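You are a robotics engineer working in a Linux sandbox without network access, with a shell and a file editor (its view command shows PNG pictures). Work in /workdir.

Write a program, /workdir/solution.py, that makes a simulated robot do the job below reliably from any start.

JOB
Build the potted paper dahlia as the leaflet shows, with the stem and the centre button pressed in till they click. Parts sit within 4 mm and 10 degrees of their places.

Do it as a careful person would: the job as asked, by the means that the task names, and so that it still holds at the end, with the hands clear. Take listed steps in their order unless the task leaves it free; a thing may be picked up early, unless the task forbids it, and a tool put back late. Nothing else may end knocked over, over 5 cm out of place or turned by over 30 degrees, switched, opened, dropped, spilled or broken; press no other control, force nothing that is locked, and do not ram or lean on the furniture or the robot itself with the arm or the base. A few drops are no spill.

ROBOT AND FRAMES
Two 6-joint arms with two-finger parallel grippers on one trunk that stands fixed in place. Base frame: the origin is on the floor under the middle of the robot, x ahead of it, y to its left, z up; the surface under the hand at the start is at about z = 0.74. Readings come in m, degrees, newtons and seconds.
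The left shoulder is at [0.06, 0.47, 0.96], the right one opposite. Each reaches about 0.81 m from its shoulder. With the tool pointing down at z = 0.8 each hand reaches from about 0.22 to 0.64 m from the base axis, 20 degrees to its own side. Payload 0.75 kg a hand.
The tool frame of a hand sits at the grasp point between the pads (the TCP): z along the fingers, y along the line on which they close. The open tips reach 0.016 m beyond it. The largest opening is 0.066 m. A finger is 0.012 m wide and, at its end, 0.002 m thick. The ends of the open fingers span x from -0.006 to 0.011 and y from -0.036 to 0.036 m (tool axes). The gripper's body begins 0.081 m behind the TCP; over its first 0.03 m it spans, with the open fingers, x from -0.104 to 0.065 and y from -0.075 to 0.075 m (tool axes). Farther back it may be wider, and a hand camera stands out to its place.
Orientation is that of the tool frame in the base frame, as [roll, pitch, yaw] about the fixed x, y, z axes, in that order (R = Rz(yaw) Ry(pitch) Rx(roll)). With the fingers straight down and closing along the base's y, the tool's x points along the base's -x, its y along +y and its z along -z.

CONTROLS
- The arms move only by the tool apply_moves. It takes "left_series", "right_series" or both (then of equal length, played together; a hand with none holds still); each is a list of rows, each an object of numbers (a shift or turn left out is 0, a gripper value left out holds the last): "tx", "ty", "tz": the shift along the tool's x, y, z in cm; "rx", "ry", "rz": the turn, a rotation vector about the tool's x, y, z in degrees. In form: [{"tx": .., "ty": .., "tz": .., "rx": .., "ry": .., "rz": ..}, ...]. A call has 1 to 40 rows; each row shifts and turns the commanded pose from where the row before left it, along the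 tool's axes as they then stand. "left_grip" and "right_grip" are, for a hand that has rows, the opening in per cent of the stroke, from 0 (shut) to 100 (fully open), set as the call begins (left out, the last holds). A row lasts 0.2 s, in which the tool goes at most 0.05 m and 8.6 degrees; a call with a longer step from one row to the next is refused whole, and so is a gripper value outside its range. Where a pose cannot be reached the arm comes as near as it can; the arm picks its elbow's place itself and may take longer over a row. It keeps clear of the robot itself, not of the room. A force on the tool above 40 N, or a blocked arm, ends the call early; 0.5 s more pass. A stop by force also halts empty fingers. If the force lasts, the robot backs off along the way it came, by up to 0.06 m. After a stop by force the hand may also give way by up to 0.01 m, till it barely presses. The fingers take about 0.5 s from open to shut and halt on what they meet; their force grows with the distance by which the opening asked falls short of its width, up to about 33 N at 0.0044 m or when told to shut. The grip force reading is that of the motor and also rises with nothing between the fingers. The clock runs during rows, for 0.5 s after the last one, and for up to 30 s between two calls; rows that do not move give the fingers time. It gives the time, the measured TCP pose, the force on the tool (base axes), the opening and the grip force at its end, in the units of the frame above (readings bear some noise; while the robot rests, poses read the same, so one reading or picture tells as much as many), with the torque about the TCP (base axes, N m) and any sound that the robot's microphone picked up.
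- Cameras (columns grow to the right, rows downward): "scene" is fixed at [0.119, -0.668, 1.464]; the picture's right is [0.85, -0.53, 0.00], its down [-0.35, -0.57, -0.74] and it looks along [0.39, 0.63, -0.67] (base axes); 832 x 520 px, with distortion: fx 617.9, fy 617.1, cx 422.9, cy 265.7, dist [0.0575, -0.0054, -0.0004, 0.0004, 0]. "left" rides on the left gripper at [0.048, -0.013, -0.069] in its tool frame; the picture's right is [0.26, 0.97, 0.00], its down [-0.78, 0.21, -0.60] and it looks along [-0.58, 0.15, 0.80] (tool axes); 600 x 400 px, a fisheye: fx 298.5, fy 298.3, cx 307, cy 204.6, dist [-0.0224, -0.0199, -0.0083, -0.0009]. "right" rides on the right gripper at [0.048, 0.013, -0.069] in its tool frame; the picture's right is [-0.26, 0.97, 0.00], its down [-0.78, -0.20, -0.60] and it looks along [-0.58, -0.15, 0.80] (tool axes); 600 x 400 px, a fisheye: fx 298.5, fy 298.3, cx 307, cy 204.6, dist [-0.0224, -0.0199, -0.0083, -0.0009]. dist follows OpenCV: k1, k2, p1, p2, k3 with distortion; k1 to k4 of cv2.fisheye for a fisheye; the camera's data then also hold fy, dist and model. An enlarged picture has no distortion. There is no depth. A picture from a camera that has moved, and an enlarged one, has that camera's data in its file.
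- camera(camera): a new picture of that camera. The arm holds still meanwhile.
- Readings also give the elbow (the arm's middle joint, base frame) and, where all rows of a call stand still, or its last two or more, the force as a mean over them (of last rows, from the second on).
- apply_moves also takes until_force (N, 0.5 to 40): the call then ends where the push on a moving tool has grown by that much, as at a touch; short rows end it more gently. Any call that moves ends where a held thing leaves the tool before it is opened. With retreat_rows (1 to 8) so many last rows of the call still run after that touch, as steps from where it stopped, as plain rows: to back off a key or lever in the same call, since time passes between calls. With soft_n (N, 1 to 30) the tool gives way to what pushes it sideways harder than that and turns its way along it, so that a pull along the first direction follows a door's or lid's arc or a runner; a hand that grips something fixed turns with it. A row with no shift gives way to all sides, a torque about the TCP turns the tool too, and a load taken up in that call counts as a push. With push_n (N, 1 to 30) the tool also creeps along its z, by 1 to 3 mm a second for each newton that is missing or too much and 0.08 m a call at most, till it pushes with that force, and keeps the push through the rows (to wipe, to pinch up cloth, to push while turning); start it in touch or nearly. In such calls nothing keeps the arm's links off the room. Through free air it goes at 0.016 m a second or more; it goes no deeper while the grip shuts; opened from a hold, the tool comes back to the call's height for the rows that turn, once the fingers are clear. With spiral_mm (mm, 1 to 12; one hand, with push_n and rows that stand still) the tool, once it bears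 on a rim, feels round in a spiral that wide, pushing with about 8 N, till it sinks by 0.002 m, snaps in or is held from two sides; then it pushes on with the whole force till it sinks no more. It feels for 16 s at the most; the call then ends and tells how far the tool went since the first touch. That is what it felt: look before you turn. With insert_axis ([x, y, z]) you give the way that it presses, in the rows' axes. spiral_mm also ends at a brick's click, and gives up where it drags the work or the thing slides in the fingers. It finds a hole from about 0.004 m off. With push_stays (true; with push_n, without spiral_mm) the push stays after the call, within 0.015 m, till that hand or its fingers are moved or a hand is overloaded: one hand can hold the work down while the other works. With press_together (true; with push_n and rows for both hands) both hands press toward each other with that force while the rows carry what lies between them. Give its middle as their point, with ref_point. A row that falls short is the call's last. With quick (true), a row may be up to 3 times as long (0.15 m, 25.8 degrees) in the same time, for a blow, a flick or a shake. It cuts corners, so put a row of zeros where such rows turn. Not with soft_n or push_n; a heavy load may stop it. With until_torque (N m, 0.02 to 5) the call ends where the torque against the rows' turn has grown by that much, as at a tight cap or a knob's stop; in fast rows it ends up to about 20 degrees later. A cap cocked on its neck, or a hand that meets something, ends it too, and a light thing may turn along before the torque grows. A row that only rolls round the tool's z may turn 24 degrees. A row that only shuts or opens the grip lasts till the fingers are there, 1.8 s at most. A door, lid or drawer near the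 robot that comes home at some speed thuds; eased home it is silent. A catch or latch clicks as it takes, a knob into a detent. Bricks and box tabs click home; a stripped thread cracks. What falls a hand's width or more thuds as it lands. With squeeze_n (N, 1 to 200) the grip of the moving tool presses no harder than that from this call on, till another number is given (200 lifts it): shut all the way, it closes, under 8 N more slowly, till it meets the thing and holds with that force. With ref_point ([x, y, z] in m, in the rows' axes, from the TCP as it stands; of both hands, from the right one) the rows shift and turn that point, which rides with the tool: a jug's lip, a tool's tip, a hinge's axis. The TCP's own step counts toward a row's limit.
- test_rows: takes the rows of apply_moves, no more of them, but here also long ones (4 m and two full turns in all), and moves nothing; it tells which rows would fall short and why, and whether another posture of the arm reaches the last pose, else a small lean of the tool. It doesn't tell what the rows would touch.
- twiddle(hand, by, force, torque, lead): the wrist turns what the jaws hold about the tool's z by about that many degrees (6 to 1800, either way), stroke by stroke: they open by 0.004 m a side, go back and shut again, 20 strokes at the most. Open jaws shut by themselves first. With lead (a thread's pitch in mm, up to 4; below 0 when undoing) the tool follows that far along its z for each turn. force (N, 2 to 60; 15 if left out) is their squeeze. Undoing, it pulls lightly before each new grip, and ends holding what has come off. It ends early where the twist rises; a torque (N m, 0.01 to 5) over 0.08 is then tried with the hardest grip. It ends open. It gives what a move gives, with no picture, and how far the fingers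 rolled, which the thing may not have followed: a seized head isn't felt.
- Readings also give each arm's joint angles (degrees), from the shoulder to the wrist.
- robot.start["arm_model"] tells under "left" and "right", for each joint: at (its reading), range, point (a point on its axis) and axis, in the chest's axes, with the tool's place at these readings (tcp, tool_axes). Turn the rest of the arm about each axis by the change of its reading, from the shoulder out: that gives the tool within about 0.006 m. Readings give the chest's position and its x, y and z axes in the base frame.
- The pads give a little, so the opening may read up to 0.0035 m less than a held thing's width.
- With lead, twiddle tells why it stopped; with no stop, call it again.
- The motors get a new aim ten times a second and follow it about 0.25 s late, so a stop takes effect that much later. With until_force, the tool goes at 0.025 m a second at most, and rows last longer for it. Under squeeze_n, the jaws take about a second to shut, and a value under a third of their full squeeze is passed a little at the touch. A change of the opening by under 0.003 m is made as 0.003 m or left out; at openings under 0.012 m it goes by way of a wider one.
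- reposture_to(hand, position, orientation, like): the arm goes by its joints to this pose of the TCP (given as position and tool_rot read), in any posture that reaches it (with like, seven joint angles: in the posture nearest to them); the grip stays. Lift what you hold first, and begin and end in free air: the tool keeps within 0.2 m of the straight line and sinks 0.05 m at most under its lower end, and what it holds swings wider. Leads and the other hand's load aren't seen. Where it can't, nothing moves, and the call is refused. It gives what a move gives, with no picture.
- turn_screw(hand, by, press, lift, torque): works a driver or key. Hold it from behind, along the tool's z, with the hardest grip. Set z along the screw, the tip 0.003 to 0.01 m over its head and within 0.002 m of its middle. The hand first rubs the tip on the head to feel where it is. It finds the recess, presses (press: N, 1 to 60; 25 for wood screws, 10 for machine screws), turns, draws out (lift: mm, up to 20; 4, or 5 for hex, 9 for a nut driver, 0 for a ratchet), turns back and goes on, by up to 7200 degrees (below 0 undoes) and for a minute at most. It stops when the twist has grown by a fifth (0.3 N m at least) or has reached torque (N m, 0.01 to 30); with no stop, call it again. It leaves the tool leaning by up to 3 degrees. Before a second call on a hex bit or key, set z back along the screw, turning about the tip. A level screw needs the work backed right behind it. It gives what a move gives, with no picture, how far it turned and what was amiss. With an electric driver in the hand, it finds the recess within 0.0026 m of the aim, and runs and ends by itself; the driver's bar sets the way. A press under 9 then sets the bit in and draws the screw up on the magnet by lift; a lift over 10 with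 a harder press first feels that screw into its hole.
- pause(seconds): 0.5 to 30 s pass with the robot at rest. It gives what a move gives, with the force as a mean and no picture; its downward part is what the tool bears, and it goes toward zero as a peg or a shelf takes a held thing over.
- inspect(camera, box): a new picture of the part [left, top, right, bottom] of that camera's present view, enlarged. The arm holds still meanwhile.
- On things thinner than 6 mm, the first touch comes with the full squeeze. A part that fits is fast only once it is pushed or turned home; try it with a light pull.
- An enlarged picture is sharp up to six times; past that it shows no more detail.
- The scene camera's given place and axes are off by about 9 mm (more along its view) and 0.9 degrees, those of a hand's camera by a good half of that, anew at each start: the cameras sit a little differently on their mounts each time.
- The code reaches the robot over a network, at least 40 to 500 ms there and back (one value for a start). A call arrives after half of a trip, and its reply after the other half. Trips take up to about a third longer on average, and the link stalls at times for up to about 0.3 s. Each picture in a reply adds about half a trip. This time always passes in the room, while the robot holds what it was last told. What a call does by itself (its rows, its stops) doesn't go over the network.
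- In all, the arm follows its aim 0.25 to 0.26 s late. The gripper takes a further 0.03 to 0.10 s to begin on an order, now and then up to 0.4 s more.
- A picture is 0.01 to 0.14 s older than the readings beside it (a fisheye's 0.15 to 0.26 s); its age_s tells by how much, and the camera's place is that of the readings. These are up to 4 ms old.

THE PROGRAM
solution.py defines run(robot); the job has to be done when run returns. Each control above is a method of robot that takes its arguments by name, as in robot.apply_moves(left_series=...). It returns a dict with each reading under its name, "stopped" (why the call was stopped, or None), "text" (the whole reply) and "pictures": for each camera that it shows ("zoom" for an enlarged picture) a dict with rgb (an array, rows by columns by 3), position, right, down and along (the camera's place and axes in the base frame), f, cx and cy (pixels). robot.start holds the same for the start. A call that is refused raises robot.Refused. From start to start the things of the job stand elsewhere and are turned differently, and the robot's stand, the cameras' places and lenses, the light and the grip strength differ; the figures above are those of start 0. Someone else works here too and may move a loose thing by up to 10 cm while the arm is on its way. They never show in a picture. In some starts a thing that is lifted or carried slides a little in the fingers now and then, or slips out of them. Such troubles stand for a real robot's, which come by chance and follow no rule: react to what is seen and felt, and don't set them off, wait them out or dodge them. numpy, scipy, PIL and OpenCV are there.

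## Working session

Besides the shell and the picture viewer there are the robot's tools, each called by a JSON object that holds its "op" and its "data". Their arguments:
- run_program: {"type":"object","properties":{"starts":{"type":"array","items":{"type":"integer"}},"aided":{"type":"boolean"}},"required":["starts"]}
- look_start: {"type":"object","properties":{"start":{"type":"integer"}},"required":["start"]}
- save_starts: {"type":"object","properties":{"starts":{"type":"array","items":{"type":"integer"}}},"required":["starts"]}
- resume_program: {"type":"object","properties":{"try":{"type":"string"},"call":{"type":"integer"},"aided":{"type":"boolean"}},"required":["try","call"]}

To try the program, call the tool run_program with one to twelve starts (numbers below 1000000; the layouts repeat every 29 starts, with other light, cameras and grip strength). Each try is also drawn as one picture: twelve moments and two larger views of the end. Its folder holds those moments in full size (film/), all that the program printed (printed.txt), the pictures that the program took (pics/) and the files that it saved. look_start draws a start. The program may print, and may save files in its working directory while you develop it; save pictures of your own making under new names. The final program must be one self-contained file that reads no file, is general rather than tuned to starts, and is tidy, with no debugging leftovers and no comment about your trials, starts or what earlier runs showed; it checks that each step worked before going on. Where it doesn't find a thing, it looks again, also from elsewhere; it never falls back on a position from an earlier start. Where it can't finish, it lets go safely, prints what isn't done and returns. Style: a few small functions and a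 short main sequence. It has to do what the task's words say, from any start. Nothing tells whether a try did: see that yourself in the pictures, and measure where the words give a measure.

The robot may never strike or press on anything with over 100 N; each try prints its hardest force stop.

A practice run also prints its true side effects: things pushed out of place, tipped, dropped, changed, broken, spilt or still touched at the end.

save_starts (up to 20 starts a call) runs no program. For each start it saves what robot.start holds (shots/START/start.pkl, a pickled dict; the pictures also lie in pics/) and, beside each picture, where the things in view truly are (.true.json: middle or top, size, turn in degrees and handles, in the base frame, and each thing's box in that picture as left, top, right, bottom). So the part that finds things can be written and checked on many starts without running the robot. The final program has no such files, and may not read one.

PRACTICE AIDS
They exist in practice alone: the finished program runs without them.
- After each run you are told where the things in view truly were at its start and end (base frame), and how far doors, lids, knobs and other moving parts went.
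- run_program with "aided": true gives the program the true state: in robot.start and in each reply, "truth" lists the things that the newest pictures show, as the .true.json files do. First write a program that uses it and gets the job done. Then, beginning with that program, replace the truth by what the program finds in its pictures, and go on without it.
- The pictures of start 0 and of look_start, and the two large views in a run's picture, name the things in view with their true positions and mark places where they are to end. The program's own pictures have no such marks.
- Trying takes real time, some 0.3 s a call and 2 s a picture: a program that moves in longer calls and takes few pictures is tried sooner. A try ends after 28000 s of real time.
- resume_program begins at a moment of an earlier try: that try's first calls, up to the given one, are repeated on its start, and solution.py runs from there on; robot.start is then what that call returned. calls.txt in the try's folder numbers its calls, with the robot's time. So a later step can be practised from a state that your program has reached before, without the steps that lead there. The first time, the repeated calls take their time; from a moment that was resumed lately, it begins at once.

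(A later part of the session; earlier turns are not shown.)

```bash
cd /workdir && cat src/80_steps.py src/90_main.py
```

```text
# ---------------------------------------------------------------- the stem

STEM_GRIP = frame((-0.004, 0, 0.008))  # from the stem's axis to the fingertips
STEM_TILT, STEM_GRIP_HEIGHT, HOLDER_FLOOR = 64, 0.092, 0.008


def holds(arm, width):
    return -0.006 < arm.reading("finger_gap") - width < 0.003


def stem_stance(bench, point):
    low = np.vstack([bench.fixtures()[:-1], bench.flower(0)[:1], *map(footprint, bench.loose)])
    ways = [way for way in stances(bench.arms[:1], point, [STEM_TILT], low) if not skew_side(way, point)]
    if not ways:
        raise Mishap("the hand has no room for the stem")
    return ways[0]


def find_stem_top(arm, guess, enough):
    view = arm.zoom(guess, 0.03)
    found, shows = find_circles(view, guess, 0.016, (STEM_FLAT,), bright=True)
    dbg_view('top', view, guess=guess, found=found, shows=shows, off=(found - guess) * 1000)
    if shows < enough:
        raise Mishap("the stem's top is not in its place")
    return found


def take_stem(bench):
    """Draws the stem from its holder; gives the arm that has it."""
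    point = bench.holder + (HOLDER_FLOOR + STEM_GRIP_HEIGHT) * UP
    stance = stem_stance(bench, point)
    arm = stance.arm
    bench.go_above(arm, posed(stance, point) @ STEM_GRIP)
    arm.grip(FULL_OPENING)
    find_stem_top(arm, bench.holder + (HOLDER_FLOOR + STEM_LENGTH) * UP, 0.7)
    arm.lower(posed(stance, point + 0.03 * UP) @ STEM_GRIP)
    view = arm.look()
    ends, width, shows = trace_stem(view, point - 0.04 * UP, point + 0.04 * UP, 0.012)
    dbg_view('stem', view, ends=ends, width=width, shows=shows)
    if shows < 0.6:
        raise Mishap("the stem is not in its place")
    low, high = view.eye + (ends - view.eye) * 1.97 * STEM_RADIUS / width
    grasp = posed(stance, low + (high - low) * (point - low)[2] / (high - low)[2]) @ STEM_GRIP
    arm.lower(grasp)
    arm.grip(0.0, squeeze_n=200)
    if not holds(arm, 2 * STEM_RADIUS):
        raise Mishap("the fingers missed the stem")
    arm.origin = grasp
    arm.lift(grasp, 0.1)
    return arm


def sight_stem(bench, watcher, skew):
    """Looks at the held stem from one side; gives the hole's place, and the normal and the distance from there of the plane
    through the eye and the stem; None if they don't show."""
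    azimuth = bearing(bench.pot - shoulder(watcher.hand)) + skew
    watcher.swing(at_travel(watcher, frame(bench.pot - 0.14 * heading(azimuth), hand_rotation(azimuth, 44))))
    view = watcher.zoom(bench.pot + 0.025 * UP, 0.05)
    hole, round_ = find_circles(view, bench.pot, 0.014, (POT_MOUTH,))
    ends, _, shows = trace_stem(view, hole + 0.034 * UP, hole + 0.074 * UP, 0.014)
    dbg_view('hole', view, hole=hole, round=round_, ends=ends, shows=shows)
    normal = unit(np.cross(*(ends - view.eye)))
    return (hole, normal, normal @ (view.eye - hole)) if round_ > 0.9 and shows > 0.5 else None


def measure_stem(bench, arm, hold):
    """The pose of the stem's foot in the hand, brought up to date by the other hand's camera; None if it doesn't show above the hole."""
    watcher, foot = bench.other(arm), arm.pose @ hold
    sights = [sight_stem(bench, watcher, skew) for skew in np.array([30, -30]) * np.sign(watcher.aim[5] * SIDE[watcher.hand])]
    if not all(sights):
        return None
    holes, normals, distances = map(np.array, zip(*sights))
    bench.pot = holes.mean(axis=0)
    low, high = (bench.pot + np.r_[np.linalg.solve(normals[:, :2], distances - normals[:, 2] * height), height]
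                 for height in foot[2, 3] - PLASTER + np.array([0.0, 0.05]))
    dbg('hole', (low - foot[:3, 3]) * 1000, np.degrees(np.cross(foot[:3, 2], unit(high - low))), (holes[0] - holes[1]) * 1000)
    return np.linalg.inv(arm.pose) @ frame(low, turn(np.degrees(np.cross(foot[:3, 2], unit(high - low)))) @ foot[:3, :3])


def enter_hole(bench, arm):
    """Sets the held stem into the hole; gives the hand's pose for its foot in the hole's mouth."""
    hold = np.linalg.inv(frame(STEM_GRIP_HEIGHT * UP, hand_rotation(0, STEM_TILT)) @ STEM_GRIP)
    for _ in range(10):
        upright = about_z(stem_stance(bench, bench.pot + (STEM_GRIP_HEIGHT - STEM_DEPTH) * UP).azimuth)
        pose = frame(bench.pot, upright) @ np.linalg.inv(hold)
        bench.rest(bench.other(arm))
        arm.swing(raised(pose, 0.06))
        arm.focus = hold[:3, 3]
        arm.lower(raised(pose, 0.026))
        seen = measure_stem(bench, arm, hold)
        if seen is not None:
            arm.origin, hold, arm.focus = arm.origin @ hold @ np.linalg.inv(seen), seen, seen[:3, 3]
            pose = frame(bench.pot, upright) @ np.linalg.inv(hold)
            arm.lift(raised(pose, 0.03), 0.02)
            arm.settle(raised(pose, 0.009))
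            entered = all(arm.lower(raised(pose, -depth), shake=True)[2] < 0.003 for depth in (0.003, 0.008))
            dbg('entry', entered, arm.miss(pose) * 1000)
            if entered:
                return pose
        arm.lift(pose, 0.08)
        if seen is None:
            bench.find_pot(bench.other(arm))
    raise Mishap("the stem does not enter the hole")


def plant_stem(bench):
    arm = take_stem(bench)
    pose, snaps = enter_hole(bench, arm), arm.snaps
    bench.planted, arm.origin = True, None
    arm.lower(raised(pose, 0.005 - STEM_DEPTH))
    if arm.snaps == snaps:
        arm.press(pose[2, 3] - STEM_DEPTH - 0.007)
    bench.clicked = arm.snaps > snaps
    dbg('planted', bench.clicked, arm.miss(pose) * 1000)
    arm.release(FULL_OPENING)
    bench.rest(bench.other(arm))


def look_at_top(bench, stance):
    """Finds the planted stem's top with an empty hand, in the posture in which that hand is going to work there."""
    bench.go_above(stance.arm, posed(stance, bench.top))
    stance.arm.grip(0.04)
    bench.pot = np.r_[find_stem_top(stance.arm, bench.top, 1.05)[:2], PLASTER]
    return bench.top


def look_at_button(bench, stance):
    """The top of the button that sits on the stem."""
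    bench.go_above(stance.arm, posed(stance, bench.top))
    stance.arm.grip(0.04)
    view = stance.arm.zoom(bench.top, 0.03)
    rim, shows = find_circles(view, bench.top + 0.004 * UP, 0.007, (PARTS["button"].hub,))
    dbg_view('cap', view, guess=bench.top, found=rim, shows=shows, off=(rim - bench.top) * 1000)
    if shows < 1.0:
        bench.built, bench.clicked, bench.handled, bench.offered = ORDER[:-1], True, "button", True
        raise Mishap("the button is not on the stem")
    return rim + 0.006 * UP


def press_home(bench):
    """Presses on the stem or on the button from above, with the fingertips nearly shut, till it clicks."""
    for stance in stances(bench.arms, bench.top, THREADING_TILTS, bench.leaflet)[:9:3]:
        arm, snaps = stance.arm, stance.arm.snaps
        top = look_at_button(bench, stance) if bench.built else look_at_top(bench, stance)
        arm.grip(0.005 if bench.built else 0.002)
        arm.settle(posed(stance, top + 0.005 * UP))
        arm.lower(posed(stance, top + 0.001 * UP))
        arm.press(top[2] - 0.008)
        bench.clicked = arm.snaps > snaps
        dbg('pressed', bench.clicked, (arm.pose[:3, 3] - top) * 1000)
        arm.lift(arm.pose, TRAVEL - arm.pose[2, 3])
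        if bench.clicked:
            return
    raise Mishap("there was no click")


# ---------------------------------------------------------------- the layers

HUB_AHEAD = 0.0025  # of the fingertips' lowest corner, so that it lies well on the pads
SQUEEZE = 6


def measure_hold(arm, part, hold):
    """The pose of a held part's top in the hand, brought up to date by a picture."""
    view = arm.zoom((arm.pose @ hold)[:3, 3], part.hub + 0.008)
    guess = view.hand @ hold
    top, shows = find_hub(view, part, guess[:3, 3], 0.005, 0.005)
    foot, through = find_circles(view, top - (part.height - 0.0006) * guess[:3, 2], 0.0035, (BORE,), [top - 0.0006 * UP])
    dbg_view('hold', view, top=top, shows=shows, foot=foot, through=through, moved=(top - guess[:3, 3]) * 1000, at=apply(np.linalg.inv(view.hand), top) * 1000)
    if shows < 1.0:
        raise Mishap("a part is not held as it should be")
    lean = np.cross(guess[:3, 2], unit(top - foot)) if through > 1.25 else np.zeros(3)
    return np.linalg.inv(view.hand) @ frame(top, turn(np.degrees(lean)) @ guess[:3, :3])


def measure_turn(arm, part, hold):
    """The same for the part's turn."""
    if not part.tips:
        return hold
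    view = arm.zoom((arm.pose @ hold)[:3, 3], 0.65 * part.length)
    held = view.hand @ hold
    off = turned_by(view, held[:3, 3], part, bearing(held[:3, 0]))
    dbg_view('petals', view, top=held[:3, 3], turn=bearing(held[:3, 0]), off=off)
    return hold @ frame(rotation=about_z(off))


def find_again(arm, thing):
    """The middle of a part's top, from just above it."""
    part = PARTS[thing.name]
    view = arm.zoom(thing.position, part.hub + 0.015)
    top, shows = find_hub(view, part, thing.position, 0.008, 0.004, thing.lean)
    dbg_view('hover', view, name=thing.name, top=top, shows=shows, off=(top - thing.position) * 1000)
    if shows < (1.0 if askew(thing) else 1.3):
        raise Mishap(f"the {thing.name} is not in its place")
    return top


def opening_for(part):
    return 2.2 * part.hub + 0.006


def let_go(arm, part):
    """In the narrow cup of the cream ring the fingers would wedge if they opened as wide as elsewhere."""
    arm.release(2 * part.hub + (0.0045 if part is PARTS["cream ring"] else 0.01))


def grasp_hub(bench, thing, stance):
    """Shuts the fingers on a part's hub; gives the pose of its top in the hand, with x toward a tip."""
    arm, part, bench.handled = stance.arm, PARTS[thing.name], thing.name
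    grasp = posed(stance, pinch_point(thing))
    bench.go_above(arm, grasp)
    arm.grip(opening_for(part) + 0.011 * apart(thing.lean[:, 2], (0, 0)))
    arm.lower(raised(grasp, 0.026), shake=True)
    if not lying(thing):
        thing = thing._replace(position=find_again(arm, thing))
        grasp = posed(stance, pinch_point(thing) - HUB_AHEAD * thing.lean @ heading(stance.azimuth))
    arm.lower(grasp, shake=True)
    arm.grip(0.0, squeeze_n=SQUEEZE)
    dbg('gripped', arm.reading('finger_gap'), (arm.pose - grasp)[:3, 3] * 1000)
    if not (holds(arm, 2 * part.hub) or lying(thing) and holds(arm, part.height)):
        bench.misses.append((thing.position, arm.hand, stance.azimuth))
        raise Mishap(f"the fingers missed the {thing.name}")
    arm.origin = grasp
    return np.linalg.inv(arm.pose) @ frame(thing.position, thing.lean @ about_z(thing.turn))


def take(bench, thing, stance):
    """Takes a loose part and lifts it clear; gives the pose of its top in the hand."""
    arm, part, shift = stance.arm, PARTS[thing.name], bench.way_out(thing, bench.layers)
    hold = grasp_hub(bench, thing, stance)
    if shift.any():
        arm.lift(arm.origin, 0.015)
        arm.origin = frame(shift) @ arm.origin
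        arm.step(raised(arm.origin, 0.025))
    if not askew(thing):
        arm.lift(arm.origin, 0.04)
        hold = measure_turn(arm, part, measure_hold(arm, part, hold))
    arm.lift(arm.origin, TRAVEL - arm.origin[2, 3])
    return hold


def put_down(bench, arm, pose):
    opening = arm.reading("finger_gap") + 0.0055
    bench.go_above(arm, pose)
    arm.lower(pose)
    arm.release(opening)


def relocate(bench, thing, ways=None):
    """Moves a part to where it is handier; tells whether there is a way to do that."""
    part, plan = PARTS[thing.name], bench.better_place(thing, bench.ways_to(thing, TILTS, bench.layers) if ways is None else ways)
    if plan:
        taking, dropping, moved = plan
        dbg('=== relocate', thing.name, taking.arm.hand, *taking[2:4], taking.strain, moved.position, *dropping[2:4])
        hold = take(bench, thing, taking)
        pose = posed(dropping, pinch_point(moved))
        top, foot = apply(pose @ hold, [(0, 0, 0), -part.height * UP])
        pose = raised(pose, TABLE + part.hub * apart(top, foot) / part.height - min(top[2], foot[2]))
        put_down(bench, taking.arm, pose)
        moved = moved._replace(position=(pose @ hold)[:3, 3], turn=bearing((pose @ hold)[:3, 0]))
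        bench.loose, bench.handled = [moved if t is thing else t for t in bench.loose], None
    return plan is not None


def lay_straight(bench, thing):
    """A sleeve that can't be stood up where it lies is shifted first."""
    if lying(thing):
        return any(relocate(bench, end) for end in both_ends(thing)) or relocate(bench, thing, bench.ways_to_shift(thing))
    return relocate(bench, thing)


def take_stock(bench):
    """Surveys the table, and lays parts that have fallen askew in free places, the uppermost first."""
    for _ in range(6):
        bench.survey()
        if "large leaves" not in bench.built:
            bench.choose_turn()
        thing = max(filter(askew, bench.loose), key=lambda t: t.position[2] - PARTS[t.name].height, default=None)
        if thing is None:
            return
        if not lay_straight(bench, thing):
            break
    raise Mishap(f"the {thing.name} can't be laid straight")


def make_room(bench):
    """Moves parts that the flower would hem in; before the stem is planted, only those that it would make hard to get at."""
    for thing in bench.loose:
        if bench.hemmed_in(thing) and (bench.planted or bench.effort(thing, 0) > max(TIGHT, bench.effort(thing, None))):
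            relocate(bench, thing)


def bring(bench, stance, part, hold):
    """Carries a held part above the stem, in that turn of the leaflet's which is nearest to the planned stance;
    gives the hand's pose for its foot level with the stem's tip."""
    planned = bearing((posed(stance, bench.pot) @ hold)[:3, 0])
    turns = bench.turn + part.turn + np.arange(0, 360, period(part)) if part.tips else planned + np.arange(-30, 31, 10)
    top = bench.release_point(len(bench.built)) + (part.height - part.pinch) * UP
    scores = {right + off: strain(stance.arm, frame(top, about_z(right + off)) @ np.linalg.inv(hold), bench.leaflet, 0.4 * SLACK)
              + abs(wrap(right - planned)) / 60 + abs(off) / 3 for right in turns for off in (0, -2, 2, -4, 4)}
    dbg('turn', planned, min(scores, key=scores.get), min(scores.values()))
    if min(scores.values()) == np.inf:
        raise Mishap("the part lies turned too far in the fingers")
    pose = frame(bench.top + part.height * UP, about_z(min(scores, key=scores.get))) @ np.linalg.inv(hold)
    bench.go_above(stance.arm, pose)
    return pose


def is_on_stem(arm, part, hold, pose):
    """Whether a part that has taken the stem's tip slides on until the tip shows at the top of its bore."""
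    if arm.lower(raised(pose, -part.height))[2] > 0.0045:
        return False
    view = arm.zoom((arm.pose @ hold)[:3, 3], part.hub + 0.008)
    found, shows = find_circles(view, np.r_[(view.hand @ hold)[:2, 3], STEM_TOP], 0.002, (STEM_FLAT,), bright=True)
    dbg_view('in', view, top=found, shows=shows)
    return shows > 1.2


def enter_bore(bench, stance, part, hold):
    """Sets a held part on the stem's tip; gives the hand's pose for the part's foot level with the tip, and the hold."""
    arm, planned = stance.arm, hold
    pose = bring(bench, stance, part, hold)
    for _ in range(6):
        arm.lower(raised(pose, 0.011))
        if part is PARTS["button"]:
            arm.grip(0.0, squeeze_n=200)
        hold = measure_turn(arm, part, measure_hold(arm, part, hold))
        arm.focus = apply(hold, -part.height * UP)
        if np.linalg.norm(turn_of(planned[:3, :3].T @ hold[:3, :3])) > 4:
            dbg('shifted', turn_of(planned[:3, :3].T @ hold[:3, :3]))
            arm.lift(pose, TRAVEL - pose[2, 3])
            pose, planned = bring(bench, stance, part, hold), hold
        pose = frame(bench.top - apply(pose, arm.focus)) @ pose
        arm.settle(raised(pose, 0.004))
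        miss = arm.lower(raised(pose, -0.006), shake=True)
        dbg('entry', miss * 1000)
        if miss[2] < 0.0033 and (part is PARTS["button"] or is_on_stem(arm, part, hold, pose)):
            return pose, hold
        arm.lift(pose, 0.028)
    raise Mishap("a part does not go on the stem")


def layer_turn(bench, arm, layer, lifted=0.0):
    """How far a layer is turned from the leaflet's turn."""
    part, top = PARTS[ORDER[layer]], np.r_[bench.pot[:2], seat_height(layer + 1) + lifted]
    view = arm.zoom(top, 0.6 * part.length)
    off = wrap(turned_by(view, top, part, bench.turn + part.turn), period(part))
    dbg_view('seated', view, top=top, name=ORDER[layer], turn=bench.turn + part.turn, off=off)
    return off


def twist(bench, arm, layer):
    """Lifts the layer that the hand holds on the stem a little, and sets it down again in the leaflet's turn."""
    start = arm.pose
    arm.lift(start, 0.005)
    off = layer_turn(bench, arm, layer, (arm.pose - start)[2, 3])
    for angle in np.linspace(0, off, 2 + int(abs(off) / 3))[1:]:
        end = frame(bench.pot, about_z(-angle)) @ frame(-bench.pot) @ start
        arm.step(raised(end, 0.005))
    arm.lower(raised(end, 0.002), shake=True)
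    dbg('turned', arm.reading('finger_gap'), arm.miss(end) * 1000)


def turn_layer(bench, arm, layer):
    """Takes the top layer by its hub again, from the side if it lies far below the stem's tip, and turns it right."""
    part, columns = PARTS[ORDER[layer]], np.vstack([bench.fixtures(), *map(footprint, bench.loose)])
    point = np.r_[bench.pot[:2], seat_height(layer) + part.pinch + 0.001]
    deep = point[2] < STEM_TOP - GUIDED - 0.005
    ways = stances([arm], point, (55, 62) if deep else THREADING_TILTS, columns)
    ways = [way for way in ways if sum(other.tilt == way.tilt and abs(other.azimuth - way.azimuth) < 20 for other in ways) > 12] or ways
    if ways:
        grasp = posed(ways[0], point - (0 if deep else HUB_AHEAD) * heading(ways[0].azimuth))
        arm.swing(at_travel(arm, grasp))
        arm.grip(opening_for(part) + 0.006 * deep)
        arm.lower(grasp, shake=True)
        arm.grip(0.0, squeeze_n=2 * SQUEEZE)
        dbg('regrip', ways[0][2:4], arm.reading('finger_gap'), arm.miss(grasp) * 1000)
        if holds(arm, 2 * part.hub):
            with suppress(Mishap):  # a layer that slips stays on the stem and is looked at again
                twist(bench, arm, layer)
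        let_go(arm, part)


def check_turn(bench, stance):
    """The large leaves set the flower's turn for as long as they show; a top layer that is off is turned right."""
    layer, leaves = len(bench.built) - 1, ORDER.index("large leaves")
    for _ in range(3 if layer >= leaves else 0):
        stance.arm.grip(FULL_OPENING)
        if layer < ORDER.index("crimson ring"):
            bench.turn += layer_turn(bench, stance.arm, leaves)
        if layer == leaves or not PARTS[ORDER[layer]].tips or abs(layer_turn(bench, stance.arm, layer)) < 5.5:
            break
        turn_layer(bench, stance.arm, layer)
        look_at_top(bench, stance)


def thread(bench, thing, taking, putting):
    """Puts a part on the stem as the next layer."""
    arm, part = taking.arm, PARTS[thing.name]
    dbg('=== thread', thing.name, arm.hand, *taking[2:4], *putting[2:4], taking.strain, putting.strain)
    look_at_top(bench, putting)
    check_turn(bench, putting)
    hold = take(bench, thing, taking)
    bench.offered = True
    pose, hold = enter_bore(bench, putting, part, hold)
    if thing.name == "button" and np.linalg.norm((measure_hold(arm, part, hold) - hold)[:3, 3]) > 0.003:
        raise Mishap("the button has given way in the fingers")
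    snaps, depth = arm.snaps, STEM_TOP + part.pinch - bench.release_point(len(bench.built))[2]
    bench.count_in(thing.name)
    bench.loose, arm.origin = [t for t in bench.loose if t is not thing], None
    if thing.name == "button":
        arm.press(pose[2, 3] - 0.014)
        bench.clicked = arm.snaps > snaps
    else:
        arm.lower(raised(pose, -depth))
    dbg('release', bench.clicked, wrap(bearing((arm.pose @ hold)[:3, 0]) - bench.turn - part.turn, period(part)) if part.tips else 0, arm.miss(raised(pose, -depth)) * 1000)
    let_go(arm, part)


def add_layer(bench):
    thing, route = bench.next_part()
    if route:
        thread(bench, thing, *route[1:])
    elif not relocate(bench, thing):
        raise Mishap(f"there is no way to the {thing.name}")


# ---------------------------------------------------------------- the job

MISHAPS = 12  # how many are put up with


def clear_hands(bench):
    """Puts back whatever a hand still holds and takes both hands out of the way."""
    for arm in sorted(bench.arms, key=lambda arm: arm.pose[2, 3]):
        arm.reset(arm.joints)
        arm.focus = np.zeros(3)
        if arm.origin is not None and arm.reading("finger_gap") > 0.004:
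            arm.lift(arm.pose, TRAVEL - arm.pose[2, 3])
            put_down(bench, arm, arm.origin)
        elif arm.origin is not None or arm.pose[2, 3] < TRAVEL - 0.012:
            arm.release(arm.reading("finger_gap") + 0.006)
    for arm in bench.arms:
        bench.rest(arm)


def build(bench):
    """Carries on from whatever is done already."""
    take_stock(bench)
    dbg_state(bench, 'surveyed')
    if not bench.planted:
        make_room(bench)
        plant_stem(bench)
        dbg_state(bench, 'planted')
    if not bench.clicked:
        press_home(bench)
    make_room(bench)
    while bench.built != ORDER:
        add_layer(bench)
        dbg_state(bench, str(len(bench.built)))
    if not bench.clicked:
        press_home(bench)


def run(robot):
    bench = Bench(robot)
    for attempt in range(MISHAPS + 2):
        try:
            clear_hands(bench)
            if bench.finished or attempt >= MISHAPS:
                break
            build(bench)
        except (Mishap, robot.Refused) as mishap:
            print(f"Starting over, because {mishap}.")
            dbg('MISHAP', mishap)
    missing = ["the stem"] * (not bench.planted) + ORDER[len(bench.built):] + ["the last click"] * (not bench.clicked)
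    print("The dahlia is built." if bench.finished else f"Not done: {', '.join(missing)}.")
```

```bash
cd /workdir && cat src/60_plan.py src/70_bench.py
```

```text
# ---------------------------------------------------------------- room for the hand

def hand_balls(opening):
    """The hand as balls (x, y, z, radius) in tool axes: fingers, body, wrist and the two cameras."""
    fingers = [(0, side * (opening / 2 + out), z, radius) for out, z, radius in ((0.011, -0.02, 0.014), (0.019, -0.055, 0.022)) for side in (-1, 1)]
    body = [(0, y * 0.025, -0.1, 0.029) for y in (-2, -1, 0, 1, 2)] + [(0, 0, -0.15, 0.042), (0, 0, -0.2, 0.042)]
    return np.array(fingers + body + [(-0.05, 0, -0.115, 0.024), (-0.09, -0.01, -0.117, 0.025), (-0.09, 0.01, -0.117, 0.025), (0.05, 0, -0.08, 0.027)])


HAND_BALLS, OPEN_HAND_BALLS = hand_balls(0.026), hand_balls(FULL_OPENING)
DECK_FRONT, DECK_TOP = 0.186, 0.84  # the robot's own deck, which it keeps clear of
SKEWS = [sign * skew for skew in range(5, 93, 3) for sign in (1, -1)]
TIGHT = 10.0  # the strain of a stance in which the hand may brush something
Stance = namedtuple("Stance", "strain arm azimuth tilt lean")  # the angles are taken in the axes of a leaning part


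def clearance(arm, joints, columns):
    """How far hand and forearm stay from upright columns (x, y, radius, top) when they come down to a posture."""
    read, elbow = forward(arm.hand, joints)
    balls, points = apply(read, OPEN_HAND_BALLS[:, :3]), apply(arm.pose_at(joints), HAND_BALLS[:, :3] - PINCH)
    deck = np.min(np.hypot(np.maximum(balls[:, 0] - DECK_FRONT, 0), np.maximum(balls[:, 2] - DECK_TOP, 0)) - HAND_BALLS[:, 3])
    if deck < 0 or np.any(points[4:, 2] - HAND_BALLS[4:, 3] < TABLE + 0.003):
        return -1.0
    points = np.vstack([points, np.linspace(points[10], elbow, 7)[1:]])
    beside = np.maximum(apart(points[:, None], columns[:, :3]) - columns[:, 2], 0)
    above = np.maximum(points[:, 2:] - columns[:, 3], 0)
    return min(deck + 0.012, np.min(np.hypot(beside, above) - np.r_[HAND_BALLS[:, 3], [0.042] * 6][:, None]))


def at_travel(arm, pose):
    return arm.above(pose, TRAVEL - pose[2, 3])


def strain(arm, pose, columns, slack=SLACK):
    """How awkward it is to come straight down to a pose; infinite if the arm can't or has no room."""
    low, high = arm.solve(pose, slack), arm.solve(raised(pose, 0.05 if pose[2, 3] < SOIL + 0.1 else 1.01 - pose[2, 3]), slack)
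    room = -1.0 if low is None or high is None else clearance(arm, low, columns)
    top = arm.solve(at_travel(arm, pose), 0.7 * slack + (0, 0, 35 * (TRAVEL - pose[2, 3]), 0, 0, 0)) if room > -0.003 else None
    if top is None or abs(low - top).max() > 100:
        return np.inf
    tight = TIGHT + (0.007 - room) * 600 if room < 0.007 else max(0, 0.025 - room) * 60
    return tight + max(0, 45 - min(low[2], high[2])) / 25 + max(0, 35 - min(low[4], high[4])) / 20


def stances(arms, point, tilts, columns, lean=LEVEL):
    """The ways in which a hand can come straight down to a point, best first."""
    found = []
    for arm, tilt, skew in product(arms, tilts, SKEWS):
        stance = Stance(abs(abs(skew) - 28) / 80 + abs(abs(tilt) - 30) / 15, arm, bearing(point - shoulder(arm.hand)) + skew, tilt, lean)
        roll = abs(posed(stance, point)[2, 1])
        awkward = 3 * roll + strain(arm, posed(stance, point), columns) if roll < (0.1 if tilt < 0 else 0.6) else np.inf
        if awkward < np.inf:
            found.append(stance._replace(strain=stance.strain + awkward))
    return sorted(found, key=lambda stance: stance.strain)


def posed(stance, point):
    return frame(point, stance.lean @ hand_rotation(stance.azimuth, stance.tilt))


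def skew_side(stance, point):
    """The wrist has to roll nearly a full turn to get from one side to the other."""
    return wrap(stance.azimuth - bearing(point - shoulder(stance.arm.hand))) > 0


def pinch_point(thing):
    if lying(thing):
        return np.r_[(middle_of(thing) + 0.002 * thing.lean[:, 2])[:2], TABLE + 0.004]
    return thing.position - (PARTS[thing.name].height - PARTS[thing.name].pinch) * thing.lean[:, 2]


def period(part):
    """Turns by this much look alike, since the leaves, which count as the zero, are alike after half a turn."""
    return 360 / np.lcm(part.tips, 2)


def seat_height(layer):
    return SOIL + sum(PARTS[name].height for name in ORDER[:layer])


def last_layer(name):
    return len(ORDER) - 1 - ORDER[::-1].index(name)


def overlap(columns, others, margin):
    return np.any(apart(columns[:, None], others) < columns[:, 2:3] + others[:, 2] + margin)


def footprint(thing):
    """A part as upright columns."""
    part = PARTS[thing.name]
    spots = np.linspace(-0.5, 0.5, 7) * (part.length - part.width) if part.tips == 2 else [0.0]
    return np.array([[*(middle_of(thing) + spot * heading(thing.turn))[:2], part.width / 2 + 0.003, thing.position[2] + max(0, part.rim - part.height)]
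                     for spot in spots])


# ---------------------------------------------------------------- what is where, and which way to take it

# x, y (to the hand's own side), z, skew and tilt of the poses from which the table is surveyed
LOOKOUTS = [(0.30, 0.14, 1.03, -20, 26), (0.38, 0.30, 1.06, -55, 42), (0.55, 0.28, 1.03, -25, 32), (0.45, 0.08, 1.04, -45, 40),
            (0.32, 0.12, 1.03, 60, 24), (0.36, 0.02, 1.06, 25, 44), (0.53, 0.12, 1.03, 50, 30), (0.48, 0.28, 1.03, 20, 40),
            (0.28, 0.28, 1.03, 35, 35)]
THREADING_TILTS = (30, 35, 26, 40, 21)
TILTS = (*THREADING_TILTS, 44, 14)
SIDEWAYS_TILTS = (-47, -53, -60, -70)
GUIDED = 0.085  # how far a hand can go down the stem before its camera comes near the top


def perch(arm, x, y, z, skew, tilt):
    point = np.array([x, -SIDE[arm.hand] * y, z])
    return frame(point, hand_rotation(bearing(point - shoulder(arm.hand)) - SIDE[arm.hand] * skew, tilt))


def resting(arm):
    return perch(arm, 0.25, 0.42, 1.05, -25 if arm.aim[5] > 0 else 25, 20)


class Bench:
    """The robot's arms and all that is known of the table."""

    def __init__(self, robot):
        self.arms = [Arm(robot, hand) for hand in SIDE]
        self.loose, self.built, self.views = [], [], []
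        self.misses = []  # place, hand and azimuth of each grasp that failed
        self.pot = self.holder = self.leaflet = self.table = self.turn = None
        self.planted = self.clicked = False
        self.handled, self.offered = None, False  # the name of the part that was taken last, and whether it has got to the stem
        for arm in self.arms:
            arm.reset(arm.reach(resting(arm)))

    def rest(self, arm):
        if apart(arm.pose[:3, 3], resting(arm)[:3, 3]) > 0.03:
            if arm.pose[2, 3] < TRAVEL - 0.012:
                arm.lift(arm.pose, TRAVEL - arm.pose[2, 3])
            arm.swing(resting(arm))

    def go_above(self, arm, pose):
        self.rest(self.other(arm))
        arm.swing(at_travel(arm, pose))

    def find_pot(self, arm):
        """Looks for the pot with one hand."""
        seen = []
        for lookout in (LOOKOUTS[0], LOOKOUTS[4], LOOKOUTS[8]):
            arm.swing(perch(arm, *lookout))
            seen += sightings(arm.look())
        self.pot = next((thing.position for thing in gather(seen) if thing.name == "pot"), self.pot)

    def other(self, arm):
        return self.arms[arm is self.arms[0]]

    def survey(self):
        """Looks at the table from all sides and finds everything anew; the first time it also calibrates the arms."""
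        shots = []
        for arm in self.arms:
            self.rest(self.other(arm))
            arm.grip(FULL_OPENING)
            for lookout in LOOKOUTS:
                arm.swing(perch(arm, *lookout))
                shots.append((arm, arm.robot.camera(camera=arm.hand)["pictures"][arm.hand]))
            self.rest(arm)
        if not self.views:
            calibrate(self.arms, shots)
        self.views = [arm.view_of(picture) for arm, picture in shots]
        dbg_views('survey', self.views)
        things = [thing for thing in gather([s for view in self.views for s in sightings(view)]) if thing.votes > 2]
        if self.leaflet is None:
            self.leaflet, self.table = leaflet_columns(self.views), table_outline(self.views)
        if self.planted and self.stack < STEM_TOP - 0.03:
            stem = find_upright_stem(self.views, self.pot, 0.16, [max(self.stack, STEM_TOP - 0.06) + 0.004, STEM_TOP - 0.004])
            self.pot = self.pot if stem is None else np.r_[stem[1, :2], PLASTER]
        elif not self.planted:
            self.pot = next((thing.position for thing in things if thing.name == "pot"), None)
            stem = find_upright_stem(self.views, np.array([0.5, 0.05]), 0.4, TABLE + np.array([0.07, 0.12, 0.17, 0.21]))
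            self.holder = None if stem is None else np.r_[stem[1, :2], TABLE]
        dbg('survey', self.pot, self.holder, *[f'\n   {t.name} {t.position * 1000} {t.turn:.0f} {t.votes}' for t in things])
        if self.holder is None or self.pot is None:
            raise Mishap("the stem or the pot is not to be seen")
        self.find_parts(things)

    def find_parts(self, things):
        """Lists the parts that are still wanted. One that shows badly, or may have fallen, is sought by its hub."""
        if any([t.name] == self.built[-1:] != ["sleeve"] and leaning(self.views, t.name, t.position) for t in things):
            self.built = self.built[:-1]  # the top layer has come off again
        wanted, self.loose = ORDER[len(self.built):], []
        seen = [thing for name in set(wanted) for thing in [t for t in things if t.name == name][:wanted.count(name)]]
        for thing in seen:
            if thing.name == "sleeve":
                thing = toppled(self.views, thing) or thing
            elif thing.name == self.handled:
                thing = leaning(self.views, thing.name, thing.position)
            if thing and all(apart(middle_of(thing), middle_of(other)) > 0.008 for other in self.loose):
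                self.loose.append(thing)
        hubs = self.stray_hubs() if self.lost else []
        for misfit, name, index in sorted((tone_misfit(self.views, hub, name), name, index) for name in set(self.lost) for index, hub in enumerate(hubs)):
            if misfit < 0.25 and name in self.lost and all(np.linalg.norm(t.position - hubs[index]) > 0.008 for t in self.loose):
                self.loose.extend(filter(None, [leaning(self.views, name, hubs[index])]))
        self.loose.extend(t for t in seen if t.name in self.lost and t.name != "sleeve")
        if self.offered and self.handled in self.lost and tone_misfit(self.views, self.seat, self.handled) < 0.35:
            self.count_in(self.handled)
        dbg('parts', 'lost', self.lost, 'built', len(self.built), [(t.name, t.position * 1000, turn_of(t.lean)) for t in self.loose if askew(t)])
        self.offered = False

    def stray_hubs(self):
        """Round things on the table and on the flower, apart from the holes of the pot and the holder."""
        hubs = round_things(self.views, np.array([0.45, 0.06]), 0.4, TABLE + np.arange(0.009, 0.05, 0.005))
        hubs += round_things(self.views, self.pot, 0.11, np.arange(SOIL + 0.004, self.stack + 0.04, 0.005))
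        return [hub for hub in hubs if apart(hub, np.array([self.pot, self.holder])).min() > 0.01 and self.inside(hub) > -0.005]

    def count_in(self, name):
        self.built, self.handled, self.offered = [*self.built, name], None, False
        self.clicked = self.clicked and name != "button"

    @property
    def lost(self):
        return list((Counter(ORDER[len(self.built):]) - Counter(thing.name for thing in self.loose)).elements())

    @property
    def seat(self):
        """Where the next layer's top belongs."""
        return np.r_[self.pot[:2], self.stack + PARTS[ORDER[len(self.built)]].height]

    @property
    def top(self):
        return np.r_[self.pot[:2], STEM_TOP]

    @property
    def stack(self):
        return seat_height(len(self.built))

    def fixtures(self):
        stem = [] if self.planted else [[*self.holder[:2], 0.008, TABLE + 0.23]]
        return np.vstack([self.leaflet, [*self.holder[:2], 0.04, TABLE + 0.037], *stem])

    def flower(self, layers):
        """The pot and the stem with so many layers, as upright columns."""
        columns, top = [[*self.pot[:2], 0.046, TABLE + 0.05], [*self.pot[:2], 0.008, STEM_TOP]], SOIL
        for name in ORDER[:layers]:
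            top += PARTS[name].height
            columns.extend(footprint(Thing(name, np.r_[self.pot[:2], top], self.turn + PARTS[name].turn, 0)))
        return np.array(columns)

    @property
    def finished(self):
        return self.clicked and self.built == ORDER

    @property
    def layers(self):
        return len(self.built) if self.planted else None

    def obstacles(self, thing, layers):
        """All but this part that stands about with so many layers on the stem, or with the stem still in its holder."""
        others = [footprint(t) for t in self.loose if t.name in ORDER[layers:] and apart(middle_of(t), middle_of(thing)) > 0.001]
        if layers is None:
            return np.vstack([self.fixtures(), self.flower(0)[:1], *others])
        return np.vstack([self.fixtures()[:len(self.leaflet) + 1], self.flower(layers), *others])

    def ways_to(self, thing, tilts, layers):
        """Stances to take a loose part, if possible unlike those in which the fingers have missed it."""
        ways = stances(self.arms, pinch_point(thing), SIDEWAYS_TILTS if lying(thing) else tilts, self.obstacles(thing, layers), thing.lean)
        misses = [(hand, azimuth) for place, hand, azimuth in self.misses if apart(place, thing.position) < 0.01]
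        return [way for way in ways if all(way.arm.hand != hand or abs(wrap(way.azimuth - azimuth)) > 14 for hand, azimuth in misses)] or ways

    def ways_to_shift(self, thing):
        """Stances to take a lying sleeve without standing it up, best by its flanks or by its ends."""
        ways = stances(self.arms, pinch_point(thing), (*TILTS, 1), self.obstacles(thing, self.layers))
        ways = [way._replace(strain=way.strain + abs(wrap(way.azimuth - bearing(thing.lean[:, 2]), 90)) / 12) for way in ways]
        return sorted(ways, key=lambda way: way.strain)

    def way_out(self, thing, layers):
        """The shift that gets a part out from under the flower."""
        outward, flower = heading(bearing(thing.position - self.pot)), self.flower(layers or 0)[2:]
        shift = np.zeros(3)
        while overlap(footprint(thing._replace(position=thing.position + shift)), flower[flower[:, 3] > thing.position[2]], 0.003):
            shift = shift + 0.005 * outward
        return shift

    def release_point(self, layer):
        """Where the fingertips let go of a layer."""
        return np.r_[self.pot[:2], max(seat_height(layer) + PARTS[ORDER[layer]].pinch + 0.003, STEM_TOP - GUIDED)]

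    def route(self, thing, layer):
        """The best pair of stances to take a part and to thread it as that layer, turned as the leaflet shows; None if there is none."""
        if askew(thing) or self.way_out(thing, layer).any():
            return None
        part, point = PARTS[thing.name], self.release_point(layer)
        puts = stances(self.arms, point, THREADING_TILTS, self.leaflet)
        routes = []
        for take in self.ways_to(thing, THREADING_TILTS, layer):
            for put in puts:
                off = wrap(thing.turn + put.azimuth - take.azimuth - self.turn - part.turn, period(part)) if part.tips else 0.0
                if put.arm is take.arm and put.tilt == take.tilt and abs(off) < 1.6 and take.strain + put.strain < TIGHT:
                    roll = skew_side(take, thing.position) != skew_side(put, point)
                    routes.append((take.strain + put.strain + 1.5 * roll, take, put))
        return min(routes, key=lambda route: route[0], default=None)

    def next_part(self):
        """The loose part that goes on next, with its route."""
        layer = len(self.built)
        choices = [(thing, self.route(thing, layer)) for thing in self.loose if thing.name == ORDER[layer]]
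        if not choices:
            raise Mishap(f"the {ORDER[layer]} is not to be seen")
        return min(choices, key=lambda choice: choice[1][0] if choice[1] else np.inf)

    def choose_turn(self):
        """Turns the flower so that both pairs of leaves are easy to put on, and else as the leaflet does."""
        scores = {}
        for self.turn in range(0, 180, 15):
            routes = [self.route(thing, ORDER.index(thing.name)) for thing in self.loose if PARTS[thing.name].tips == 2]
            scores[self.turn] = sum(route[0] if route else 10.0 for route in routes) + abs(self.turn - 90) / 200
        self.turn = min(scores, key=scores.get)

    def hemmed_in(self, thing):
        """Whether the growing flower would leave the hands no room at a part."""
        layer = last_layer(thing.name)
        return self.way_out(thing, layer).any() or self.effort(thing, layer) >= TIGHT

    def effort(self, thing, layers):
        return min((way.strain for way in self.ways_to(thing, TILTS, layers)), default=np.inf)

    def inside(self, spot):
        """How far a spot is from the table's edge."""
        return cv2.pointPolygonTest(self.table, spot[:2].tolist(), True)

    def has_room(self, spot, radius, obstacles):
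        return self.inside(spot) > max(0.7 * radius, 0.03) and not overlap(np.array([[*spot[:2], radius]]), obstacles, 0.012)

    def free_spots(self, thing, arm):
        """Places on the table for a part's top, best first: near to where it is and to the arms, and not too near to the pot."""
        part, obstacles = PARTS[thing.name], self.obstacles(thing, self.layers)
        threaders = [put.arm for put in stances(self.arms, self.release_point(last_layer(thing.name)), THREADING_TILTS, self.leaflet)[:1]]
        spots = np.array(list(product(np.arange(0.235, 0.6, 0.025), np.arange(-0.3, 0.41, 0.025), [TABLE + part.height])))
        costs = apart(spots, thing.position) + 3 * np.maximum(0.19 - apart(spots, self.pot), 0)
        costs += sum(5 * np.maximum(apart(spots, shoulder(each.hand)) - 0.57, 0) for each in [arm, *threaders])
        return [spot for spot in spots[np.argsort(costs)] if self.has_room(spot, max(part.width / 2, 0.016), obstacles)]

    def better_place(self, thing, ways):
        """One of these stances to take a part, one to put it down where it is handier, and the part as it lies there; None if there are none."""
        obstacles, takes = self.obstacles(thing, self.layers), {(way.arm, way.tilt): way for way in ways[::-1]}
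        for take in sorted(takes.values(), key=lambda way: way.strain)[:3]:
            shifted = lying(thing) and take.tilt > 0
            for spot in self.free_spots(thing, take.arm)[:25]:
                tilts = take.tilt + np.array([0] if take.tilt > 0 else [0, 10, 18])
                drops = stances([take.arm], pinch_point(Thing(thing.name, spot, 0.0)), tilts, obstacles)
                for drop in drops[:24:4] if shifted or PARTS[thing.name].tips == 2 else drops[:1]:
                    swung = drop.azimuth - take.azimuth
                    moved = Thing(thing.name, spot, thing.turn + swung, 0, about_z(swung) @ thing.lean @ about_z(-swung) if shifted else LEVEL)
                    if drop.strain < TIGHT and not overlap(footprint(moved), obstacles, 0.008) and self.handy(moved):
                        return take, drop, moved
        return None

    def handy(self, thing):
        """Whether a part has a route to the stem, or if it lies on its side, whether it can be stood up."""
        if lying(thing):
            return any(way.strain < 0.5 * TIGHT for end in both_ends(thing) for way in self.ways_to(end, TILTS, self.layers))
        return self.route(thing, last_layer(thing.name)) is not None
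```

```bash
cd /workdir && cat dev/dbg.py dev/e25.py dev/e19.py dev/build.sh dev/t48.py dev/ed.py dev/st.sh dev/end.py
```

```text
import pickle, os, time
from PIL import Image
np.set_printoptions(precision=2, suppress=True, linewidth=200)
COUNT = [0]
def dbg(*o):
    with open('out.txt', 'a') as f: print('%.0f' % Arm.reply['time'], *[('%.4g' % x if isinstance(x, (float, np.floating)) else x) for x in o], file=f)
def dbg_step(arm, pose):
    with open('steps.txt', 'a') as f: print('%.1f' % arm.reply['time'], arm.hand[0], '%.1f' % (pose[2, 3] * 1000), arm.miss(pose) * 1000, turn_of(arm.pose[:3,:3] @ pose[:3,:3].T), arm.reading('ft_force'), arm.reading('finger_gap'), file=f)
def dbg_reply(arm):
    if arm.reply['stopped'] or arm.reply.get('heard'): dbg('REPLY', arm.reply['stopped'], arm.reply.get('heard'))
def dbg_view(label, view, quiet=False, **extra):
    COUNT[0] += 1; name = '%03d_%s' % (COUNT[0], label); os.makedirs('v', exist_ok=True)
    Image.fromarray(view.rgb).save('v/' + name + '.png', compress_level=1)
    pickle.dump(({k: v for k, v in view.__dict__.items() if k != 'rgb'}, extra), open('v/' + name + '.pkl', 'wb'))
    if not quiet: dbg(name, *[x for k, v in extra.items() if k not in ('ends', 'top', 'foot', 'guess', 'hole', 'found') for x in (k, v)])
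def dbg_views(label, views):
    for v in views: dbg_view(label, v, True)
def dbg_state(bench, label):
    d = {k: v for k, v in bench.__dict__.items() if k not in ('arms', 'views')}; d['loose'] = [tuple(t) for t in d['loose']]
    arms = [{k: v for k, v in a.__dict__.items() if k != 'robot'} for a in bench.arms]
    pickle.dump((d, arms, Arm.reply['time']), open('state_%s.pkl' % label, 'wb'))


TRUTH = [None]
NAME={'weighted clay pot':'pot','felt soil disc':'felt disc','stem sleeve':'sleeve','large leaf pair':'large leaves','small leaf pair':'small leaves','star calyx':'calyx','crimson petal ring':'crimson ring','dark pink petal ring':'dark pink ring','rose pink petal ring':'rose pink ring','coral petal ring':'coral ring','peach petal ring':'peach ring','cream petal ring':'cream ring','stamen ring':'stamen ring','flower stem':'stem'}
class Proxy:
    def __init__(self, robot): self._r = robot
    def __getattr__(self, k):
        f = getattr(self._r, k)
        if k in ('start', 'Refused'): return f
        def g(*a, **kw):
            r = f(*a, **kw)
            if k in ('camera', 'inspect'): TRUTH[0] = r.get('truth')
            return r
        return g
def true_near(point):
    t = TRUTH[0]
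    if not t or point is None: return ''
    t = t['things'] if isinstance(t, dict) else t
    t = [x for x in t if NAME.get(x['name']) not in ('pot', 'stem', None)]
    if not t: return ''
    x = min(t, key=lambda x: np.linalg.norm(np.array(x['centre']) + (0, 0, 0.004) - point))
    return 'TRUE %s %s yaw %s tilt %s' % (NAME[x['name']].split()[0], np.round(np.array(x['centre']) * 1000).astype(int), x.get('yaw'), x.get('tilt'))
_dbg_view = dbg_view
def dbg_view(label, view, quiet=False, **extra):
    if TRUTH[0] and not quiet:
        if label in ('hover', 'hold', 'petals', 'seated', 'in'): extra['T'] = true_near(extra.get('top'))
        os.makedirs('v', exist_ok=True); pickle.dump(TRUTH[0], open('v/%03d.truth' % (COUNT[0] + 1), 'wb'))
    _dbg_view(label, view, quiet, **extra)
_run = run
def run(robot): _run(Proxy(robot))

# stem entry test with deliberate offsets
OFF = [np.zeros(3)]
_measure_stem = measure_stem
def measure_stem(bench, arm, hold):
    seen = _measure_stem(bench, arm, hold)
    if seen is not None:
        seen = np.linalg.inv(arm.pose) @ frame(OFF[0]) @ arm.pose @ seen
        dbg('OFF', OFF[0] * 1000); OFF[0] = np.zeros(3)
    return seen
def run(robot):
    robot = Proxy(robot); b = Bench(robot); rng = np.random.default_rng(int(abs(robot.start['left_position'][0]) * 1e4))
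    b.survey(); b.turn = 90
    arm = take_stem(b); a = rng.uniform(0, 360)
    for r, da in ((0, 0), (0.0015, 0), (0.0015, 180), (0.0025, 90)):
        OFF[0] = r * heading(a + da)
        pose = enter_hole(b, arm)
        arm.lift(pose, 0.08)
    globals()['take_stem'] = lambda bench: arm
    plant_stem(b)
    for _ in range(1):
        if not b.clicked: press_home(b)
MISHAPS = 7
#!/bin/bash
# usage: dev/build.sh [extra files...]  -> solution.py
cd /workdir; cat src/*.py "$@" > solution.py; python -m py_compile solution.py
import sys,re,glob,pickle,numpy as np
np.set_printoptions(precision=1,suppress=True,linewidth=220)
num=lambda s:[float(x) for x in re.findall(r'-?\d+\.?\d*',s)]
rows=[]
for d in sys.argv[1:]:
    L=open(d+'/out.txt').read().split('\n'); S=[(float(l.split()[0]),num(l)[1:]) for l in open(d+'/steps.txt') if l.split()[1]=='l']
    t0=None; off=np.zeros(3)
    for l in L:
        m=re.match(r'(\d+) (\d+)_hole',l)
        if m:
            T=pickle.load(open(f'{d}/v/{m[2]}.truth','rb')); T=T['things'] if isinstance(T,dict) else T
            st=[x for x in T if x['name']=='flower stem']; tv=int(m[1])
            if st: foot=st[0]['centre'][2]*1000-110.5
        if re.match(r'\d+ hole ',l): t0=int(l.split()[0]); hv=[v for t,v in S if t<tv][-1]; footoff=hv[0]+hv[3]-foot
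        elif re.match(r'\d+ OFF',l): off=np.array(num(l)[1:])
        elif re.match(r'\d+ entry',l) and t0:
            t1=int(l.split()[0]); s=np.array([v for t,v in S if t0+0.5<t<=t1+0.5]); s=s[s[:,0].argmax()+1:]; z=s[:,0]+s[:,3]-footoff
            i=np.argmax(z<791.5)
            print(d[-2:],t1,'OK ' if 'True' in l else 'BAD','grip %.1f'%footoff,'offset@791',s[i,1:3]-off[:2],'next',s[i+1,1:3]-off[:2],'foot z',z[i:i+2],z[-4:],'F',s[-1,9]); t0=None
def sub(p,*pairs):
    s=open(p).read()
    for a,b in pairs:
        assert s.count(a)==1,(p,a,s.count(a))
        s=s.replace(a,b)
    open(p,'w').write(s)
def between(p,a,b,new):
    s=open(p).read(); i=s.index(a); j=s.index(b,i) if b else len(s); open(p,'w').write(s[:i]+new+s[j:])
#!/bin/bash
# usage: dev/st.sh RUN t0 t1 -> compact step log (time, z actual, miss x y z, force, gap)
python - "$@" <<'P'
import sys,re
for l in open(f'/workdir/runs/{sys.argv[1]}/steps.txt'):
    w=l.split()
    if float(sys.argv[2])<float(w[0])<float(sys.argv[3]):
        v=[float(x) for x in re.findall(r'-?\d+\.?\d*',l)]
        print('%.0f%s z%.1f m(%.1f %.1f %.1f) F(%.0f %.0f %.0f) g%.1f'%(v[0],w[1],v[1]+v[4],*v[2:5],*v[8:11],v[11]*1000),end=' | ')
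print()
P
# final turns from the last truth dumps: usage dev/end.py "large small calyx crimson dark rose coral peach cream"
import sys
v=[float(x) if x!='-' else None for x in sys.argv[1].split()]
print([None if x is None else round((x-v[0]-t+p/2)%p-p/2) for x,t,p in zip(v[1:],(90,0,0,15,0,18,0,22.5),(180,36,30,30,36,36,45,45))])
```

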